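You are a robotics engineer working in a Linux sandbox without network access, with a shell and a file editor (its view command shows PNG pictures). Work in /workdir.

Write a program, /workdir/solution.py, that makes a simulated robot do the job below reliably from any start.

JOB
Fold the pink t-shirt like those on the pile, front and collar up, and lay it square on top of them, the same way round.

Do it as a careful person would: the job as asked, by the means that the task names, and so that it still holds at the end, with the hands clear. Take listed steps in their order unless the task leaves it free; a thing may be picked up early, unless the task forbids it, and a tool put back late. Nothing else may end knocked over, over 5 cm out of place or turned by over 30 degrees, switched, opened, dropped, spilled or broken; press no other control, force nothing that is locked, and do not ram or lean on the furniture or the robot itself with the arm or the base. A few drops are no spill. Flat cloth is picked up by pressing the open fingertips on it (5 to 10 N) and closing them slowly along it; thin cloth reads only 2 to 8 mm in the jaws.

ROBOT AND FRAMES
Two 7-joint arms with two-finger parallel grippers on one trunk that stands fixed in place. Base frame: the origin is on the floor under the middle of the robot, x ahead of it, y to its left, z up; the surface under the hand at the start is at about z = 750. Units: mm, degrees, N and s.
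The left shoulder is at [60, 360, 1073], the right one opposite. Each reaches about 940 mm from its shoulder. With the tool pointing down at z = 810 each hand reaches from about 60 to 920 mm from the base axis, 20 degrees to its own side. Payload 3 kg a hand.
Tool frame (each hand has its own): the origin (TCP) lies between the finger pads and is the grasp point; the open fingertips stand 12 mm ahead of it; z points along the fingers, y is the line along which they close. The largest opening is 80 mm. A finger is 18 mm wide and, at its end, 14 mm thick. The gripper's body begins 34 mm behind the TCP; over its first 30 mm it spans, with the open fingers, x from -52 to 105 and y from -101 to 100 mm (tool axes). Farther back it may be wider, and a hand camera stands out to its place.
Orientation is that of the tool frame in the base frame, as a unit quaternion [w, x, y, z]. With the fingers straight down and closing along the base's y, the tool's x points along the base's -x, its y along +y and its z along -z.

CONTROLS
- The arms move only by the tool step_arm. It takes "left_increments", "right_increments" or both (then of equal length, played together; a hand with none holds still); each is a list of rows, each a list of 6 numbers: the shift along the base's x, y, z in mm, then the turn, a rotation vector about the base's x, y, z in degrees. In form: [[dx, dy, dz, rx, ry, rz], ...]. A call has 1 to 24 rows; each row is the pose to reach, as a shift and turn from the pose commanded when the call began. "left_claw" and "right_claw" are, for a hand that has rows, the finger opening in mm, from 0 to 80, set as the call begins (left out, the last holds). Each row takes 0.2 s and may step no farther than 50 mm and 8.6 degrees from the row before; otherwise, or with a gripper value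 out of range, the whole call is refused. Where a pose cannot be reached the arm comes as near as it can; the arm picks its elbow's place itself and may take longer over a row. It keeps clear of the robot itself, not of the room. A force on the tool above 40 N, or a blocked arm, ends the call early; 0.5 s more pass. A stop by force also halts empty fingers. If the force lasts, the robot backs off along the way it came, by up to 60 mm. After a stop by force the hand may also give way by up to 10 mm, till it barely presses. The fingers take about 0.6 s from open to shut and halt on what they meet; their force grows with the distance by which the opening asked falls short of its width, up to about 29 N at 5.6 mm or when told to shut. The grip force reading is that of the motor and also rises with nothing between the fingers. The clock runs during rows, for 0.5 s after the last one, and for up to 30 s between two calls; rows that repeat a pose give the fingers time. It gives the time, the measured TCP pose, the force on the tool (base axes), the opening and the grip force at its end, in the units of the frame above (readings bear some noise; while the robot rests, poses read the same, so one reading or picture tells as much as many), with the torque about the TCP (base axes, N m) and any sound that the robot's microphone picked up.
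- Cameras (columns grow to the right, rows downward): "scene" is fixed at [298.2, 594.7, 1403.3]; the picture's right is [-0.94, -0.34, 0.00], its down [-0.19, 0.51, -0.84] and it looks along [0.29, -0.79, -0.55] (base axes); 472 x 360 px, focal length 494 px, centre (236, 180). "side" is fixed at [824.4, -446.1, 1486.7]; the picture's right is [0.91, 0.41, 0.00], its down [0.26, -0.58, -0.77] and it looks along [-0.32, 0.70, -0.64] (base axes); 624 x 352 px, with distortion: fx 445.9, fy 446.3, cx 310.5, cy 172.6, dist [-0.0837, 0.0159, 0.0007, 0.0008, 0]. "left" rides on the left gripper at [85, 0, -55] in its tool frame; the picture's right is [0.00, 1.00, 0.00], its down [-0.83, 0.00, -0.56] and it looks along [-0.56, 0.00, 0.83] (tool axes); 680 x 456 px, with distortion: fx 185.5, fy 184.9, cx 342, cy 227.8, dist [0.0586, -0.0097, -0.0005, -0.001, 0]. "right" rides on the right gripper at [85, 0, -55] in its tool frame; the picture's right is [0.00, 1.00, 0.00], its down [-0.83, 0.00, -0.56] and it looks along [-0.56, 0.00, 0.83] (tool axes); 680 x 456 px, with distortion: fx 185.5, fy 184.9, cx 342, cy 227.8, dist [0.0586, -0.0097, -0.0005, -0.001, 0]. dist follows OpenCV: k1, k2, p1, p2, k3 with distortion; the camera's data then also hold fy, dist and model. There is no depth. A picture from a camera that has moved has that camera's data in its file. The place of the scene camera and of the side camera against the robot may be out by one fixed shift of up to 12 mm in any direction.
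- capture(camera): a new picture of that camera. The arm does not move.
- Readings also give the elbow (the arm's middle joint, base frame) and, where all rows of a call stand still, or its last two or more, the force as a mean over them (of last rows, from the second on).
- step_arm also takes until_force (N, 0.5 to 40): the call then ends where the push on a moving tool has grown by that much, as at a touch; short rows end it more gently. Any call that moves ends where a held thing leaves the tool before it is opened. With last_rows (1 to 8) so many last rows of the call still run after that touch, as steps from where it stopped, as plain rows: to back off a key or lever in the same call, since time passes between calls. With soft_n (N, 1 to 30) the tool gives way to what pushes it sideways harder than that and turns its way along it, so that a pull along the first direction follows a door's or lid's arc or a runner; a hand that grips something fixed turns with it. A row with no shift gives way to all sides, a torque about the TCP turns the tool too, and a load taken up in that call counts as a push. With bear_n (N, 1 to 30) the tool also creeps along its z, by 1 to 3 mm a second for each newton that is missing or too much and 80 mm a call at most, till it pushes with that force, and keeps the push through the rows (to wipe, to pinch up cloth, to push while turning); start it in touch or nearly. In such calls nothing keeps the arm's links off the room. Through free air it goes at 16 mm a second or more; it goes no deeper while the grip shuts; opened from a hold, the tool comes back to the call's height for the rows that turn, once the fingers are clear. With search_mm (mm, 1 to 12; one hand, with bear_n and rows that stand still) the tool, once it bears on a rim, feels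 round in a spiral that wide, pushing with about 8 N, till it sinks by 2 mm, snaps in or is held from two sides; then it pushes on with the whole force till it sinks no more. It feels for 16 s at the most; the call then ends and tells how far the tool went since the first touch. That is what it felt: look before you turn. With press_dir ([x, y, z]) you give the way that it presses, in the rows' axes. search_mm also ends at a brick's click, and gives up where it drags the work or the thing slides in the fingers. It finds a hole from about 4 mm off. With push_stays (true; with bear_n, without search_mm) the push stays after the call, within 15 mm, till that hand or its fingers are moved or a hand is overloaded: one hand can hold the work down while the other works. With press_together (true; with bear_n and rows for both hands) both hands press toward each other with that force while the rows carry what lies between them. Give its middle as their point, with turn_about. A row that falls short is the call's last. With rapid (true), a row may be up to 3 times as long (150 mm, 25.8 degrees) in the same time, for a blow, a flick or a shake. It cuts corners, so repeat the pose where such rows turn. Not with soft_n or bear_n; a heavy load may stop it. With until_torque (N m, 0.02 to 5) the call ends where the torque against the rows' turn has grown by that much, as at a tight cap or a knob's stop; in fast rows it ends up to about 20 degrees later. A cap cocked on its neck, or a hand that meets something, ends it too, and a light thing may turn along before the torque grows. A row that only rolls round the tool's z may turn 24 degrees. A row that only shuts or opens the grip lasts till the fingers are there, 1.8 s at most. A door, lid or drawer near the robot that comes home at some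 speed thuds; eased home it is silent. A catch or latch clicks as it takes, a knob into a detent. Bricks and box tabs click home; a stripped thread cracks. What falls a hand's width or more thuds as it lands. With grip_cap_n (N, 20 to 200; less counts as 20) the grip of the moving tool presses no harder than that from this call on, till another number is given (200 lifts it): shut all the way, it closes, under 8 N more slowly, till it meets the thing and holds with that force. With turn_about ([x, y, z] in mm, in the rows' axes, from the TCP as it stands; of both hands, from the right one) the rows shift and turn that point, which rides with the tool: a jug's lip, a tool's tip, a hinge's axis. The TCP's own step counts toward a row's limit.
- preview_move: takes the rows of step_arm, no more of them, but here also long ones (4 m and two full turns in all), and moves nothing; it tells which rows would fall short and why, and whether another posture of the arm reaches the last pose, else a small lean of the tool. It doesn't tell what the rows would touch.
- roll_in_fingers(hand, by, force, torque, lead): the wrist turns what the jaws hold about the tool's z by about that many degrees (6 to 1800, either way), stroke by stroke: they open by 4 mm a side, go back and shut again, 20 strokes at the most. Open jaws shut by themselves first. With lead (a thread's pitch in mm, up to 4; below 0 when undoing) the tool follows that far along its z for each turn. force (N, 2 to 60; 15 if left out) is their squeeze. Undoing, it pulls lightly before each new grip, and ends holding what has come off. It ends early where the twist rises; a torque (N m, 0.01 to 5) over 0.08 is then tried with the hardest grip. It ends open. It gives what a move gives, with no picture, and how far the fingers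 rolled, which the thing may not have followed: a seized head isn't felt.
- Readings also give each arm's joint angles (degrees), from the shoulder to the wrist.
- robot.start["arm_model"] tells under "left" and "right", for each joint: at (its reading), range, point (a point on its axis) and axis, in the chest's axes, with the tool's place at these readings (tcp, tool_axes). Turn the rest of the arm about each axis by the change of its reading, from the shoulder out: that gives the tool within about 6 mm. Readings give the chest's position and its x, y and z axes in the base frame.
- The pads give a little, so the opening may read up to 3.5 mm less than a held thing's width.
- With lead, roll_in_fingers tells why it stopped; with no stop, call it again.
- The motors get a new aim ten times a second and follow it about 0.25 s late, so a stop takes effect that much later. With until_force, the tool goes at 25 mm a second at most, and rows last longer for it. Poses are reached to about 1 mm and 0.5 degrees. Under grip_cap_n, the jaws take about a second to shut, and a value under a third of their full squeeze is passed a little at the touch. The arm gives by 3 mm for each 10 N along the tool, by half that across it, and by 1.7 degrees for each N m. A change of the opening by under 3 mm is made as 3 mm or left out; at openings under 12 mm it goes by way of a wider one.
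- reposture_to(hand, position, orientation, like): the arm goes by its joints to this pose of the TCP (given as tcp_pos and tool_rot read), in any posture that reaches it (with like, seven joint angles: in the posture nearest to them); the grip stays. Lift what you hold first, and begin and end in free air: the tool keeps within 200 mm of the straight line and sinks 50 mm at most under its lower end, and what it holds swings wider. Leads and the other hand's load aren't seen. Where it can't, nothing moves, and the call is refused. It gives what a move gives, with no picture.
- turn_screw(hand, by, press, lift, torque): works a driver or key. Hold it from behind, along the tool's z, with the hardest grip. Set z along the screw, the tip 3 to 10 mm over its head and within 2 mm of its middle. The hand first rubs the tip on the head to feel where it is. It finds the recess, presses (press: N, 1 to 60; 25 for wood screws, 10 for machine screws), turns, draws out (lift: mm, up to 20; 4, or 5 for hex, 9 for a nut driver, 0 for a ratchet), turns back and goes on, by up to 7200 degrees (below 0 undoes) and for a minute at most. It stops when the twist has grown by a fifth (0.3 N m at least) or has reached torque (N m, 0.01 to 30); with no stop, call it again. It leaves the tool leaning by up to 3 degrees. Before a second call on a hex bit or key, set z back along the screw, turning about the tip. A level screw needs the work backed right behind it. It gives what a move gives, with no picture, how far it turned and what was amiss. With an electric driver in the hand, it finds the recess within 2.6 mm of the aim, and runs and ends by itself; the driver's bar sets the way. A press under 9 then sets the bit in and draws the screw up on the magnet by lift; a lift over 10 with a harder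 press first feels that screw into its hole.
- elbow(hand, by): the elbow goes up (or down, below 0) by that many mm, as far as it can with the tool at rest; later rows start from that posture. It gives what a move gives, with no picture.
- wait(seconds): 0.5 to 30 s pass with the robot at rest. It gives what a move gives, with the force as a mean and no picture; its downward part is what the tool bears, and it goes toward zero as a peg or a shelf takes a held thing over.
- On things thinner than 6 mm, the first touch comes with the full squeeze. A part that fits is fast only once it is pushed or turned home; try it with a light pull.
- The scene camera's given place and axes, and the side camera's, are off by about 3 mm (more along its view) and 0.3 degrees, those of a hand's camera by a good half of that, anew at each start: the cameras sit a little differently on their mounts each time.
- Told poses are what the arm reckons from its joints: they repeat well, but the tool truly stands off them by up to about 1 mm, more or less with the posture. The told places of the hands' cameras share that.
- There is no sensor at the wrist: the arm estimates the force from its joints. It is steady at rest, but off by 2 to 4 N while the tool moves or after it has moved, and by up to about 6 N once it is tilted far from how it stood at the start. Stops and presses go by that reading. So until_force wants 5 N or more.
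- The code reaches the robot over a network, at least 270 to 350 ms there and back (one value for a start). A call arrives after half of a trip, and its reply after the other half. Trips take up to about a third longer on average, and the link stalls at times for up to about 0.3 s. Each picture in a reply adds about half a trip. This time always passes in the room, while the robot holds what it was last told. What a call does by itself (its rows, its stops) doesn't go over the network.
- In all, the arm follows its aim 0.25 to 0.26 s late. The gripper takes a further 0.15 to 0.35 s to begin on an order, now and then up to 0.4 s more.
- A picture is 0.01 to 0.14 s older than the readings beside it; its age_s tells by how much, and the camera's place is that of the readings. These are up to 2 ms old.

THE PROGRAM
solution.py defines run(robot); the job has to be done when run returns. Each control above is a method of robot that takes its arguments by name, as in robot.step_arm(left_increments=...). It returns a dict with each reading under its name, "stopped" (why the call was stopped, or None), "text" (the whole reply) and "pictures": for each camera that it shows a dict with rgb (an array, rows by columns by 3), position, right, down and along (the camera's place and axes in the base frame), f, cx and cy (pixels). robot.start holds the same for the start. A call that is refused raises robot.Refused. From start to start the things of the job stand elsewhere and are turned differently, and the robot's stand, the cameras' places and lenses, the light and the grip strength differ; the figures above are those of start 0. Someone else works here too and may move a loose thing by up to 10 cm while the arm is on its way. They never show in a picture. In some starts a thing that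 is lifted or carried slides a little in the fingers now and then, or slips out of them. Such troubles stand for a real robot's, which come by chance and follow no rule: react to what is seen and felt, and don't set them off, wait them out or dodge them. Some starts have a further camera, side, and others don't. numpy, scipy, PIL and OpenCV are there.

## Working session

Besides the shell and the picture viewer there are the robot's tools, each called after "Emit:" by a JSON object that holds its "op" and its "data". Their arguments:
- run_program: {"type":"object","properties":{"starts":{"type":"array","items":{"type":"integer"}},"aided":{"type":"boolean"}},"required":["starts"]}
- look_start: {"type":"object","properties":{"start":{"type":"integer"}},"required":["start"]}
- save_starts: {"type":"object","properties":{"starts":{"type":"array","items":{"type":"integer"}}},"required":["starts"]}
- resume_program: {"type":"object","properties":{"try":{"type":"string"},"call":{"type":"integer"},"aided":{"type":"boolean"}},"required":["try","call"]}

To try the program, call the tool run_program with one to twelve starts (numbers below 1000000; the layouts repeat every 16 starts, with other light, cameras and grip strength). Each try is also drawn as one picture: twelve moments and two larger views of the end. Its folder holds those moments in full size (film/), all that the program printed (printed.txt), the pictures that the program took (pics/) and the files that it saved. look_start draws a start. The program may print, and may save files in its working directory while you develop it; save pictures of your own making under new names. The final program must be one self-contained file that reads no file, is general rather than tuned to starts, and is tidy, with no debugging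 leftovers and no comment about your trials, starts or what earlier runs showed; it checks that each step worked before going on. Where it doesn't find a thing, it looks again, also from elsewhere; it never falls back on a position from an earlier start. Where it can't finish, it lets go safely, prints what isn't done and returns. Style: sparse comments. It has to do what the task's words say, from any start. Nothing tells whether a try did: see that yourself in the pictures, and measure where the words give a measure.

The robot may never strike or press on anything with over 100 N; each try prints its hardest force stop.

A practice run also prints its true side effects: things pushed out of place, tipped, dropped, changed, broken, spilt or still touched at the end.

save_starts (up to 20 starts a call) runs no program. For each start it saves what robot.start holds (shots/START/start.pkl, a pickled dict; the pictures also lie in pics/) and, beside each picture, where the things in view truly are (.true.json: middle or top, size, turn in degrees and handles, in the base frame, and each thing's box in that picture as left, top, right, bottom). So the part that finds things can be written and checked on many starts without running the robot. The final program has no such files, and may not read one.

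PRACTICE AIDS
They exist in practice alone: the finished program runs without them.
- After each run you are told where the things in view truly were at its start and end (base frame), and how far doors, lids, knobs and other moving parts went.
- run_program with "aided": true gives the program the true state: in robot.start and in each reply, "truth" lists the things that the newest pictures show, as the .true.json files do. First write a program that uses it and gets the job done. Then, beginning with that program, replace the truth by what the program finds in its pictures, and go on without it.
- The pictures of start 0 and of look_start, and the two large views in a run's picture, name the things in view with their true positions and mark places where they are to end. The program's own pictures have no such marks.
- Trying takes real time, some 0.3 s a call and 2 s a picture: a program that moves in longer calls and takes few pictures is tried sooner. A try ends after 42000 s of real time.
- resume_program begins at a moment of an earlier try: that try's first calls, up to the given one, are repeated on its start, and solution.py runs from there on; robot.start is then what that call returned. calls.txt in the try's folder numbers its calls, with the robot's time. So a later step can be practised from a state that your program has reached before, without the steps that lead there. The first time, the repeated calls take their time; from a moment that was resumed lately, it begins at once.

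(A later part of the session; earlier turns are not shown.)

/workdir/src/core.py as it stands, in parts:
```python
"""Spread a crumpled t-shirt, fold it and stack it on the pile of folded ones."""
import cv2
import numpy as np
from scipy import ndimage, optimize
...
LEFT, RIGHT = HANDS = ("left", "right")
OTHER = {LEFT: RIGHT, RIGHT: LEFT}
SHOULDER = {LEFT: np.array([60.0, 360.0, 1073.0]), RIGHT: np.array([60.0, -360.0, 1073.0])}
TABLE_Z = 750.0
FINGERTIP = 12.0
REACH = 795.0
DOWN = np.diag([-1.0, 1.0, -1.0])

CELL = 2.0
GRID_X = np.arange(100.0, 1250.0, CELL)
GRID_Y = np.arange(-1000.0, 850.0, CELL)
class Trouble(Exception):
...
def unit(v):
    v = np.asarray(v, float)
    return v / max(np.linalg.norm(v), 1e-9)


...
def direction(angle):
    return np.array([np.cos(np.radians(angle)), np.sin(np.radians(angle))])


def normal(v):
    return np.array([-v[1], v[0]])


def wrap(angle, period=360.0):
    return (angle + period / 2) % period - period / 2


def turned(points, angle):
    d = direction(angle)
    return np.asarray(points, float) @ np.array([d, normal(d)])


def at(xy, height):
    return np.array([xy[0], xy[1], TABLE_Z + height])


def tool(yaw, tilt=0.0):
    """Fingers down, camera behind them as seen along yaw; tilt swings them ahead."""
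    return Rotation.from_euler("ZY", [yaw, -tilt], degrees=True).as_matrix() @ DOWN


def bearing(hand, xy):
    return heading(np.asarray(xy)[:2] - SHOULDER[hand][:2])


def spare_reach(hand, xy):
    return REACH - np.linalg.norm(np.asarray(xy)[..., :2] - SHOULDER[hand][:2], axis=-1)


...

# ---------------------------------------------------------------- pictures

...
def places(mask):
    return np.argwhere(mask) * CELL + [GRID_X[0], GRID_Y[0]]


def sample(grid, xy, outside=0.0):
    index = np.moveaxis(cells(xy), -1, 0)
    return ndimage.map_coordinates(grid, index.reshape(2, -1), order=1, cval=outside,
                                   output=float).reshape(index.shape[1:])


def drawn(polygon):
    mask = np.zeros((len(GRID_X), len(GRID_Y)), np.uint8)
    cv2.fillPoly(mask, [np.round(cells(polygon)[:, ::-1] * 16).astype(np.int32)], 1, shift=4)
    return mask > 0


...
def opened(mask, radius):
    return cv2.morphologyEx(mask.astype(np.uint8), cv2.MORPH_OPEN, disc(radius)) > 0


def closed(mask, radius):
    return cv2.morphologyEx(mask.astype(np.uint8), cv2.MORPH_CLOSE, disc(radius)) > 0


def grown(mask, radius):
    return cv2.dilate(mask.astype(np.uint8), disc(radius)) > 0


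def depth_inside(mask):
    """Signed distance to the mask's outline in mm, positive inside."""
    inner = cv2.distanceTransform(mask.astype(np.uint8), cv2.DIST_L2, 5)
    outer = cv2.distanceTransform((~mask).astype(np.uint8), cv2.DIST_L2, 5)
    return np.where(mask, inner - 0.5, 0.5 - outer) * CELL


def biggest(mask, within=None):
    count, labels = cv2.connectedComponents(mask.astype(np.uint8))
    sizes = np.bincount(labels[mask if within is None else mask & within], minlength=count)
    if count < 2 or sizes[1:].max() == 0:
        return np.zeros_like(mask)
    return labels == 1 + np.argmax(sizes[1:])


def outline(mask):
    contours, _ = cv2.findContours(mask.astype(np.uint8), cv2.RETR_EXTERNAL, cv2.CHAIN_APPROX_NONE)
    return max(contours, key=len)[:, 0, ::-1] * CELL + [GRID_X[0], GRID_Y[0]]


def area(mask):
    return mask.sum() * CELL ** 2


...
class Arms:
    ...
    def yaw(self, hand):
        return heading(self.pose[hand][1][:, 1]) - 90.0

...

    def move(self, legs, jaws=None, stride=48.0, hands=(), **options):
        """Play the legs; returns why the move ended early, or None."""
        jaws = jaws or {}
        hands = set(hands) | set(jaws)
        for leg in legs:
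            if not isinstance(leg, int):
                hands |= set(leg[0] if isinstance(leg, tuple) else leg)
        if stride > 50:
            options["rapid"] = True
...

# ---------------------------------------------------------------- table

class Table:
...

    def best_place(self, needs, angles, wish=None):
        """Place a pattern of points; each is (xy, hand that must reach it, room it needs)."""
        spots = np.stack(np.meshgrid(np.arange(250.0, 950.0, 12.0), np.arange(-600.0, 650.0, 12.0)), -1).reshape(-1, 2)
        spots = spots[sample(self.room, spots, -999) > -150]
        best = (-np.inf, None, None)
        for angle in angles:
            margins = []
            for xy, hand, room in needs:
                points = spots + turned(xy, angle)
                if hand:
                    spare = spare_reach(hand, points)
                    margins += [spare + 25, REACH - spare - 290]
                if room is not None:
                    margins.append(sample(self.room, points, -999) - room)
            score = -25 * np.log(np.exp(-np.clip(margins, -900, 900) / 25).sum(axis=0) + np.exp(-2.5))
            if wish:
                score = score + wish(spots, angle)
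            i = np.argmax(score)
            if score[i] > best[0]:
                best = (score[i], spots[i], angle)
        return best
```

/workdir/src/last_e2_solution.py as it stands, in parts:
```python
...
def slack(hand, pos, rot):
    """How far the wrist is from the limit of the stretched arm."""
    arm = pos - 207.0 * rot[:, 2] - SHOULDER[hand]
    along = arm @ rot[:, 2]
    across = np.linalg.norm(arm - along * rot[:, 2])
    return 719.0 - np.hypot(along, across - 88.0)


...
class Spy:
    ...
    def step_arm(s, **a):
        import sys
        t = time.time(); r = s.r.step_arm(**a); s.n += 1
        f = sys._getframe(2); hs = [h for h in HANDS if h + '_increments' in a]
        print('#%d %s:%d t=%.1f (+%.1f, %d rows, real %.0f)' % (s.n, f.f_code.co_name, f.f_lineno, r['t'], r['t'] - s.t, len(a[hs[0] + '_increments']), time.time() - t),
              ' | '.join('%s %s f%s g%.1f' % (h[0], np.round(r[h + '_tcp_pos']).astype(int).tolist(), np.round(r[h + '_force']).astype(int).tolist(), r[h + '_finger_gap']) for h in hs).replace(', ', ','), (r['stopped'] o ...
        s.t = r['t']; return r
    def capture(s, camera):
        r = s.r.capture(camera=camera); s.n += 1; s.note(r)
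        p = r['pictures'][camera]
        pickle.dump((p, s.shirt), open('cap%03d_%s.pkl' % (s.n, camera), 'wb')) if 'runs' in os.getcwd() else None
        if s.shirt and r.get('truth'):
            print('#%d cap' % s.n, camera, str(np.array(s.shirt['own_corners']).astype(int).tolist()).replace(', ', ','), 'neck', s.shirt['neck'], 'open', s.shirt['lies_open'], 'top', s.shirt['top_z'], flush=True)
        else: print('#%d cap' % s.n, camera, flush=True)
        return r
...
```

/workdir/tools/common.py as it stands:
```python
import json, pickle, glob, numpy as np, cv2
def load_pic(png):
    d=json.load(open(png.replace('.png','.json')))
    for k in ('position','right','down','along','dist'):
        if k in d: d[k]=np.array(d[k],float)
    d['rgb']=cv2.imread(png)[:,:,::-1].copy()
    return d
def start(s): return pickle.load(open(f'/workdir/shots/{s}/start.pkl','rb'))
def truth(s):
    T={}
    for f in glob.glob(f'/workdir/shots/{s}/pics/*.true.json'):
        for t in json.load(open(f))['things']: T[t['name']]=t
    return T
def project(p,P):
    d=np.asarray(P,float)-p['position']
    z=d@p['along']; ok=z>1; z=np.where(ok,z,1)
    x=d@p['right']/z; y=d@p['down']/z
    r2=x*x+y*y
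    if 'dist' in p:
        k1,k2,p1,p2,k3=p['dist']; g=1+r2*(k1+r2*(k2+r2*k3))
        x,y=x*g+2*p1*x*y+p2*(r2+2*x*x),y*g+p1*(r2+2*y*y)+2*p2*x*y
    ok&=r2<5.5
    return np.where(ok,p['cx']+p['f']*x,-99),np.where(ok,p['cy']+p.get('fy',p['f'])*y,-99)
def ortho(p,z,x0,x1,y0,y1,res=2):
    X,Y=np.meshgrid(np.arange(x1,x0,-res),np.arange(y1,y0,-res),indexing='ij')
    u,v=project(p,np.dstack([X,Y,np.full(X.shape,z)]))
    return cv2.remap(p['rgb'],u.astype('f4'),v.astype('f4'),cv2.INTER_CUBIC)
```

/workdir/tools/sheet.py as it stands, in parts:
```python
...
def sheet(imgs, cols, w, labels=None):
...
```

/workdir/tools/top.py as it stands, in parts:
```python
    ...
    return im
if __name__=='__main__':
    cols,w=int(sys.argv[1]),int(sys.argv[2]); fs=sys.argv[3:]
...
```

```bash
cd /workdir
for s in 0 7 8 33 43 70; do grep -h -B1 "pinch:385" runs/005_start$s/printed.txt | cut -c1-150 | tail -n +3 | head -6; done; grep -h "pinch\|g[0-9]\.[0-9]" runs/004_start0/printed.txt | head -5 | cut -c1-200
python - <<'EOF'
import sys; sys.path.insert(0,'/workdir/tools'); sys.path.insert(0,'/workdir/src')
from common import *; from sheet import sheet; import core
ims=[]
for s in (0,15,4):
    st=start(s); t=truth(s)['pink t-shirt']; c=t['centre']
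    for h in ('left','right'):
        im=ortho(st['pictures'][h],755,c[0]-180,c[0]+180,c[1]-180,c[1]+180,1.4)[:,:,::-1].copy()
        for q in t['own_corners']: cv2.circle(im,(int((c[1]+180-q[1])/1.4),int((c[0]+180-q[0])/1.4)),3,(0,255,0),1)
        ims.append(im)
cv2.imwrite('/workdir/v/a.png',sheet(ims,6,258))
EOF
```

```text
--
WHY fell short
#6 pinch:385 t=18.1 (+2.3, 2 rows, real 39) r [698,138,941] f[0,-6,2] g0.0 
--
WHY fell short
#9 pinch:385 t=23.0 (+1.9, 2 rows, real 36) r [699,138,944] f[0,-8,1] g0.0 
--
WHY fell short
#6 pinch:385 t=18.6 (+1.8, 2 rows, real 41) l [607,-199,996] f[1,-3,0] g0.0 
--
WHY fell short
#9 pinch:385 t=23.0 (+1.6, 2 rows, real 38) l [606,-200,999] f[2,-1,0] g0.0 
--
WHY fell short
#6 pinch:385 t=15.4 (+1.7, 2 rows, real 25) r [630,170,1012] f[2,-2,0] g0.0 
--
WHY fell short
#9 pinch:385 t=19.9 (+1.7, 2 rows, real 22) r [629,169,1019] f[1,-1,2] g0.0 
--
WHY fell short
#6 pinch:385 t=15.8 (+1.6, 2 rows, real 23) r [716,117,951] f[2,-1,0] g0.0 
--
WHY fell short
#9 pinch:385 t=20.4 (+1.8, 2 rows, real 24) r [715,118,956] f[1,-1,1] g0.0 
--
WHY fell short
#6 pinch:385 t=16.3 (+1.6, 2 rows, real 24) l [583,-235,982] f[-1,0,0] g0.0 
--
WHY fell short
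#9 pinch:385 t=20.7 (+1.6, 2 rows, real 22) l [582,-234,987] f[-1,1,0] g0.0 
--
WHY fell short
#6 pinch:385 t=16.2 (+1.7, 2 rows, real 24) l [640,-159,999] f[-2,1,1] g0.0 
--
WHY fell short
#9 pinch:385 t=21.0 (+1.9, 2 rows, real 32) l [639,-159,1004] f[-2,-1,1] g0.0 
    pinch(free,corner(2)[:2]+[-16,0],90 if free==R else -90); b.cap(free)
  File "solution.py", line 67, in pinch
```

View /workdir/v/a.png

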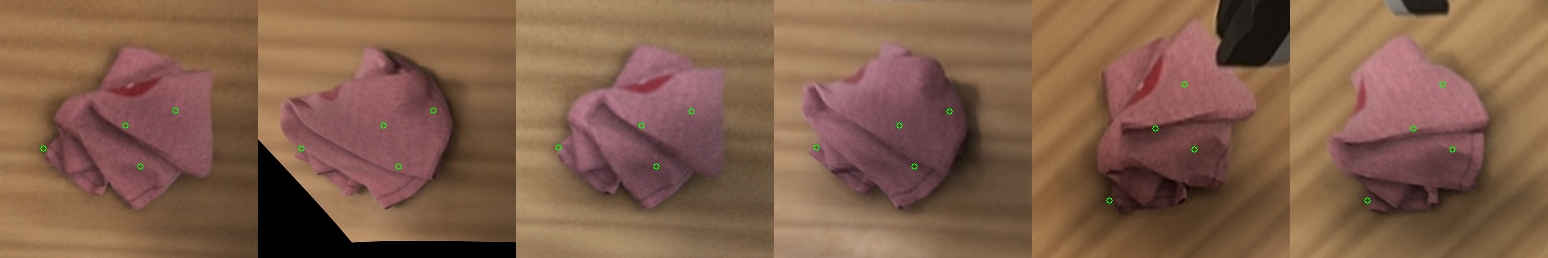

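```bash
cd /workdir && python - <<'EOF'
import sys; sys.path.insert(0,'/workdir/tools'); sys.path.insert(0,'/workdir/src')
from common import *; from sheet import sheet; import core
ims=[]
for p,c in [(start(0)['pictures']['right'],(540,-415)),(start(1)['pictures']['right'],(640,-415)),(start(12)['pictures']['right'],(540,-415)),(pickle.load(open('runs/005_start31/cap021_right.pkl','rb'))[0],(640,-664))]:
    im=ortho(p,790,c[0]-170,c[0]+170,c[1]-170,c[1]+170,0.9)[:,:,::-1].copy()
    im=np.clip(im*(170/np.percentile(im,85)),0,255).astype(np.uint8)
    cv2.rectangle(im,(int((170-94.5)/.9),int((170-114.5)/.9)),(int((170+94.5)/.9),int((170+114.5)/.9)),(0,255,255),1)
    ims.append(im); print(p['position'])
cv2.imwrite('/workdir/v/a.png',sheet(ims,4,378))
EOF
```

```text
[ 533.4 -302.  1094.4]
[ 536.7 -237.5 1145.8]
[ 430.7 -242.  1159.7]
[ 581.7 -398.2 1270.8]
```

View /workdir/v/a.png

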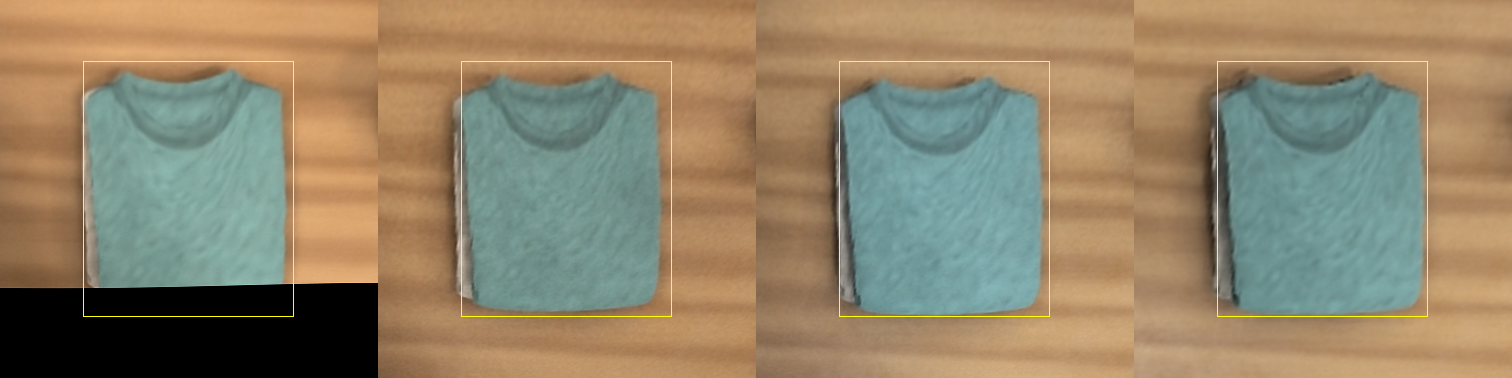

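```bash
cd /workdir && cp src/core.py src/core_v1.py && python - <<'EOF'
import re
s=open('src/core.py').read()
a=s.index('def spare_reach'); b=s.index('# ---------------------------------------------------------------- pictures')
s=s[:a]+'''def radius(hand, xy):
    return np.linalg.norm(np.asarray(xy)[..., :2] - SHOULDER[hand][:2], axis=-1)


def slack(hand, pos, rot):
    """How far the wrist is from the limit of the stretched arm."""
    arm = pos - 207.0 * rot[:, 2] - SHOULDER[hand]
    along = arm @ rot[:, 2]
    across = np.linalg.norm(arm - along * rot[:, 2])
    return 719.0 - np.hypot(along, across - 88.0)


def air_pose(hand, xy, height, yaw, tilt=0.0):
    """Fingertips at the given height, leaning outward just as far as the reach demands."""
    axis = np.append(-normal(direction(bearing(hand, xy))), 0.0)
    for lean in np.arange(0.0, min(75.0, 18.0 + 0.5 * height), 2.0):
        rot = Rotation.from_rotvec(axis * lean, degrees=True).as_matrix() @ tool(yaw, tilt)
        pos = at(xy, height) - FINGERTIP * rot[:, 2]
        if slack(hand, pos, rot) > 12:
            break
    return pos, rot


def press_pose(hand, xy, height, yaw):
    """Level fingertips at the given height; tilts, then swerves from yaw, as the reach demands."""
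    natural = bearing(hand, xy)
    for swerve in range(0, 91, 10):
        turn = yaw + np.clip(wrap(natural - yaw, 180.0), -swerve, swerve)
        for tilt in range(0, 21, 4) if abs(wrap(turn - natural)) < 90 else range(0, -33, -4):
            rot = tool(turn, tilt)
            pos = at(xy, height + 7.0 * abs(np.sin(np.radians(tilt)))) - FINGERTIP * rot[:, 2]
            if slack(hand, pos, rot) > 7:
                return pos, rot
    return pos, rot


def easy_yaw(hand, xy, ridge, then=0.0):
    """Of the two yaws that pinch up a ridge of this heading, the easier one if a turn follows."""
    easy = bearing(hand, xy) / 2 - SIDE[hand] * 25.0 - then / 2
    return easy + wrap(ridge - easy, 180.0)


def reach_margin(hand, xy, limit):
    r = radius(hand, xy)
    return np.minimum(limit - r, r - NEAREST)


def pair_margin(left, right, limit):
    """How well both hands can be at these places at once: their reach, and each one's gap to the other arm."""
    margin = np.minimum(reach_margin(LEFT, left, limit), reach_margin(RIGHT, right, limit))
    for hand, own, other in ((LEFT, left, right), (RIGHT, right, left)):
        arm, to = other - SHOULDER[OTHER[hand]][:2], own - SHOULDER[OTHER[hand]][:2]
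        length = np.linalg.norm(arm, axis=-1)
        aside = SIDE[hand] * (arm[..., 0] * to[..., 1] - arm[..., 1] * to[..., 0]) / length
        beyond = (arm * to).sum(axis=-1) / length - length
        margin = np.minimum(margin, 0.45 * (np.maximum(aside, beyond + aside.clip(max=0)) - 10.0))
    return margin


'''+s[b:]
s=s.replace('REACH = 795.0\n','NEAREST = 290.0\nPINCH_REACH, LOW_REACH, HIGH_REACH = 835.0, 865.0, 900.0\n')
s=s.replace("OTHER = {LEFT: RIGHT, RIGHT: LEFT}\n","OTHER = {LEFT: RIGHT, RIGHT: LEFT}\nSIDE = {LEFT: 1.0, RIGHT: -1.0}\n")
# arms additions
a=s.index('    def move(self'); b=s.index('# ---------------------------------------------------------------- table')
s=s[:a]+'''    def increments(self, rows, hands):
        call = {}
        for hand in hands:
            pos, rot = self.pose[hand]
            call[hand + "_increments"] = [
                [*map(float, row[hand][0] - pos),
                 *map(float, Rotation.from_matrix(row[hand][1] @ rot.T).as_rotvec(degrees=True))]
                for row in rows]
        return call

    def move(self, legs, jaws=None, stride=48.0, **options):
        """Play the legs; returns why the move ended early, or None."""
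        jaws = jaws or {}
        hands = set(jaws)
        for leg in legs:
            if not isinstance(leg, int):
                hands |= set(leg[0] if isinstance(leg, tuple) else leg)
        if stride > 50:
            options["rapid"] = True
        rows = self.rows(legs, stride)
        for first in range(0, len(rows), 24):
            part = rows[first:first + 24]
            claws = {hand + "_claw": float(jaws[hand]) for hand in jaws if first == 0}
            self.last = self.robot.step_arm(**self.increments(part, hands), **claws, **options)
            astray = False
            for hand in hands:
                measured = self.measured(hand)
                off = np.linalg.norm(measured[0] - part[-1][hand][0]) > 14
                free = off or self.last["stopped"] or "bear_n" in options
                self.pose[hand] = measured if free else part[-1][hand]
                astray |= bool(off)
            if self.last["stopped"] or (astray and "bear_n" not in options):
                return self.last["stopped"] or "an arm fell short"
        return None

    def can(self, legs):
        rows = [self.pose]
        for leg in legs:
            rows.append({**rows[-1], **leg})
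        reply = self.robot.preview_move(**self.increments(rows[1:], HANDS))
        return all(float(mm) < 7 for mm in re.findall(r"short by ([\\d.]+) mm", reply["text"]))

    def untwist(self, hand):
        """Bring an elbow that has swung far out of the arm's plane back up."""
        if abs(self.last[hand + "_joint angles"][2]) < 80:
            return
        pos, rot = self.pose[hand]
        x, y, z, w = Rotation.from_matrix(rot).as_quat()
        like = [-bearing(hand, pos), 10.0, 0.0, 100.0, 0.0, 60.0, self.yaw(hand) - bearing(hand, pos)]
        try:
            self.last = self.robot.reposture_to(hand=hand, position=pos.tolist(), orientation=[w, x, y, z],
                                                like=[float(angle) for angle in like])
            self.pose[hand] = self.measured(hand)
        except self.robot.Refused:
            pass

    def picture(self, camera):
        return self.robot.capture(camera=camera)["pictures"][camera]


'''+s[b:]
s=s.replace('import cv2\n','import re\n\nimport cv2\n')
a=s.index('    def best_place')
s=s[:a]+'''    def best_place(self, margins, angles):
        """The spot and angle with the best soft minimum of margins(place), where place maps a point there."""
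        spots = np.stack(np.meshgrid(np.arange(250.0, 950.0, 10.0), np.arange(-600.0, 650.0, 10.0)), -1).reshape(-1, 2)
        spots = spots[sample(self.room, spots, -999) > 0]
        best = (-np.inf, None, None)
        for angle in angles:
            listed = np.clip(margins(lambda *xy: spots + turned(xy, angle)), -900, 900)
            score = -SOFTNESS * np.log(np.exp(-listed / SOFTNESS).sum(axis=0))
            i = np.argmax(score)
            if score[i] > best[0]:
                best = (score[i], spots[i], angle)
        return best

    def space(self, xy, needed=0.0):
        return sample(self.room, xy, -999) - needed
'''
s=s.replace("CELL = 2.0\n","SOFTNESS = 14.0\n\nCELL = 2.0\n")
open('src/core.py','w').write(s)
EOF
cat > src/shirt.py <<'EOF'


# ---------------------------------------------------------------- shirt

# Half the outline of a spread t-shirt: x runs from the hem to the collar, y to the side.
HEM, ARMPIT, CUFF, SLEEVE, SHOULDER_SEAM, COLLAR, NAPE = HALF_OUTLINE = np.array(
    [(-205, 157), (53, 157), (21, 208), (95, 245), (162, 152), (200, 54), (189, 25)], float)
BEND = 8.0


def mirrored(point, side):
    return np.asarray(point, float) * [1.0, side]


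def along_polygon(polygon, count):
    ring = np.vstack([polygon, polygon[:1]])
    way = np.append(0.0, np.cumsum(np.linalg.norm(np.diff(ring, axis=0), axis=1)))
    stops = np.linspace(0.0, way[-1], count, endpoint=False)
    return np.column_stack([np.interp(stops, way, ring[:, 0]), np.interp(stops, way, ring[:, 1])])


class Shirt:
    """The outline of a t-shirt that lies open, or with one crease, matched to what is seen."""

    ANCHOR = np.array([GRID_X.mean(), GRID_Y.mean()])
    POLYGON = np.vstack([HALF_OUTLINE, mirrored(HALF_OUTLINE[::-1], -1)])
    DEPTH = depth_inside(drawn(POLYGON + ANCHOR))
    RIM = along_polygon(POLYGON, 90)
    BODY = places(DEPTH > 0)[::37] - ANCHOR
    NO_CREASE = (0.0, 400.0)

    def __init__(self, mask, guess=None):
        self.mask, self.edge, self.depth = mask, outline(mask), depth_inside(mask)
        self.samples = along_polygon(self.edge, 110)
        fits = [self.refine(start) for start in ([guess] if guess is not None else self.search())]
        self.error, values = min(fits, key=lambda fit: fit[0] + 0.8 * (fit[1][6] < 400))
        self.values = values
        self.centre, self.angle, self.scale, self.crease = values[:2], values[2], values[3:5], values[5:]
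        self.flat = self.crease[1] > 150 and np.all(self.beyond(np.array([HEM, mirrored(HEM, -1), COLLAR])) < 12)

    @classmethod
    def inside(cls, points, crease):
        n = direction(crease[0])
        gap = crease[1] - points @ n
        layers = [sample(cls.DEPTH, p + cls.ANCHOR, -200) for p in (points, points + (2 * gap + BEND)[..., None] * n)]
        return np.minimum(np.maximum(*layers), gap)

    @staticmethod
    def creased(points, crease):
        n = direction(crease[0])
        over = np.clip(points @ n - crease[1], 0.0, None)
        return points - (over + np.clip(over - BEND, 0.0, None))[..., None] * n

    def search(self):
        middle, size, samples = places(self.mask).mean(axis=0), area(self.mask), self.samples[::2]
        angles = np.arange(0.0, 360.0, 10.0)
        turns = np.array([turned(samples - middle, -angle) for angle in angles])
        found = []
        for crease in [self.NO_CREASE] + [(a, d) for a in range(0, 360, 15) for d in range(5, 200, 27)]:
            points = self.creased(self.BODY, crease)
            single = (points == self.BODY).all(axis=1) | (sample(self.DEPTH, points + self.ANCHOR) < 0)
            if crease != self.NO_CREASE and abs(single.sum() * 37 * CELL ** 2 / size - 1) > 0.2:
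                continue
            centre = points[single].mean(axis=0)
            errors = np.abs(self.inside(turns + centre, crease)).clip(max=40).mean(axis=1)
            angle = angles[np.argmin(errors)]
            found.append((errors.min(), np.array([*(middle - turned(centre, angle)), angle, 1.0, 1.0, *crease])))
        return [found[0][1]] + [start for _, start in sorted(found[1:], key=lambda f: f[0])[:7]]

    def refine(self, start):
        free = 5 if start[6] >= 400 else 7

        def misfit(values):
            v = np.append(values, start[free:])
            seen = self.inside(turned(self.samples - v[:2], -v[2]) / v[3:5], v[5:])
            rim = sample(self.depth, v[:2] + turned(self.creased(self.RIM, v[5:]) * v[3:5], v[2]), -200)
            return np.concatenate([seen, rim.clip(max=0), np.repeat(v[3:5] - 1, 12) * 90])

        fit = optimize.least_squares(misfit, start[:free], loss="soft_l1", f_scale=4.0, max_nfev=25, ftol=1e-3,
                                     x_scale=[5, 5, 1.5, 0.02, 0.02, 2, 5][:free])
        return np.abs(fit.fun[:-24]).clip(max=40).sum() / len(self.samples), np.append(fit.x, start[free:])

    def beyond(self, points):
        return points @ direction(self.crease[0]) - self.crease[1]

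    def place(self, points):
        return self.centre + turned(self.creased(np.asarray(points, float), self.crease) * self.scale, self.angle)

    def way(self, point, vector):
        """Where a direction in the cloth at that point runs on the table."""
        n = direction(self.crease[0])
        vector = unit(vector)
        return turned(vector - 2 * (vector @ n) * n if self.beyond(point) > 0 else vector, self.angle)

    def exposed(self, point):
        """Whether the point lies on the outline, with no other part over or under it."""
        twin = point - 2 * self.beyond(point) * direction(self.crease[0])
        alone = sample(self.DEPTH, twin + self.ANCHOR, -200) < -12 or abs(self.beyond(point)) < 25
        return alone and abs(sample(self.depth, self.place(point))) < 28

    def tip(self, point, outward):
        """The corner of the seen outline that belongs to this corner of the shirt."""
        gaps = np.linalg.norm(self.edge - self.place(point), axis=1)
        near = self.edge[gaps < gaps.min() + 28]
        scores = near @ self.way(point, outward)
        return near[scores > scores.max() - 1.5].mean(axis=0)


class Pile:
    """The topmost folded shirt: its middle, size and the heading of its collar."""

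    HEIGHT = 40.0

    def __init__(self, view):
        mask = biggest(opened(closed(view.teal, 4), 10))
        if not 2.5e4 < area(mask) < 6e4 or (grown(mask, 8) & ~view.seen).any():
            raise Trouble("the pile is not in view")
        middle, size, angle = cv2.minAreaRect(outline(mask).astype(np.float32))
        angle += 90.0 * (size[1] > size[0])
        self.centre, (self.width, self.length) = np.array(middle), sorted(size)
        detail = np.abs(view.light - cv2.GaussianBlur(view.light, (0, 0), 5))
        zone = np.stack(np.meshgrid(np.linspace(-75, -25, 25) + self.length / 2, np.linspace(-55, 55, 45)), -1)
        self.angle = max((angle, angle + 180.0), key=lambda a: sample(detail, self.centre + turned(zone, a)).mean())
EOF
cat > tools/fit_test.py <<'EOF'
import sys,pickle,time; sys.path.insert(0,'/workdir/tools')
from common import *; from sheet import sheet; import common
G={}; exec(open('/workdir/src/core.py').read()+open('/workdir/src/shirt.py').read(),G)
def mask_of(pics):
    vs=[G['View'](p) for p in pics]
    pink=np.any([v.pink for v in vs],0)&~np.any([v.wood for v in vs],0)
    return G['biggest'](G['closed'](G['opened'](pink,3),4))
def draw(p,sh,res=1.3,size=640,t=None):
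    c=np.round((sh.edge.min(0)+sh.edge.max(0))/2,-1)
    im=ortho(p,754,c[0]-size/2,c[0]+size/2,c[1]-size/2,c[1]+size/2,res)[:,:,::-1].copy()
    im=np.clip(im*(150/np.percentile(im,85)),0,255).astype(np.uint8)
    px=lambda q:(int(round((c[1]+size/2-q[1])/res)),int(round((c[0]+size/2-q[0])/res)))
    for q in sh.place(G['along_polygon'](sh.POLYGON,160)): cv2.circle(im,px(q),1,(255,255,0),-1)
    for s in (1,-1):
        for k,o in ((G['HEM'],(-1,1)),(G['SLEEVE'],(.25,1))):
            k=G['mirrored'](k,s); cv2.circle(im,px(sh.tip(k,G['mirrored'](o,s))),4,(0,255,0) if sh.exposed(k) else (0,0,255),1)
    cv2.putText(im,'e%.1f s%.2f,%.2f cr%.0f,%.0f %s'%(sh.error,*sh.scale,*sh.crease,'FLAT' if sh.flat else ''),(4,im.shape[0]-6),0,0.5,(255,255,255),1)
    return im
if __name__=='__main__':
    ims=[]
    for grp in sys.argv[1:]:
        pics=[pickle.load(open(f,'rb'))[0] for f in grp.split(',')]
        m=mask_of(pics); t=time.time(); sh=G['Shirt'](m); print('%.2fs'%(time.time()-t),sh.error,sh.values.round(2))
        ims.append(draw(pics[0],sh))
    cv2.imwrite('/workdir/v/a.png',sheet(ims,3,492))
EOF
python tools/fit_test.py runs/005_start31/cap020_left.pkl,runs/005_start31/cap021_right.pkl runs/005_start31/cap032_left.pkl,runs/005_start31/cap033_right.pkl
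python - <<'EOF'
import sys; sys.path.insert(0,'/workdir/tools')
from fit_test import *
for s in range(16):
    for h in ('right','left'):
        try:
            p=G['Pile'](G['View'](start(s)['pictures'][h],40)); print(s,h,(p.centre-truth(s)['folded teal t-shirt']['centre'][:2]).round(),round(p.width),round(p.length),round(p.angle%360))
        except G['Trouble']: pass
EOF
```

```text
0.25s 3.892993584710811 [ 749.63 -254.97    6.67    1.04    1.    356.15   84.64]
0.19s 6.383745567601641 [ 767.61 -176.49  150.99    0.99    0.95  217.36   61.74]
1 right [-5.  6.] 175 208 1
2 right [-12.  -1.] 173 209 3Traceback (most recent call last):
  File "<stdin>", line 6, in <module>
KeyError: 'folded teal t-shirt'
```

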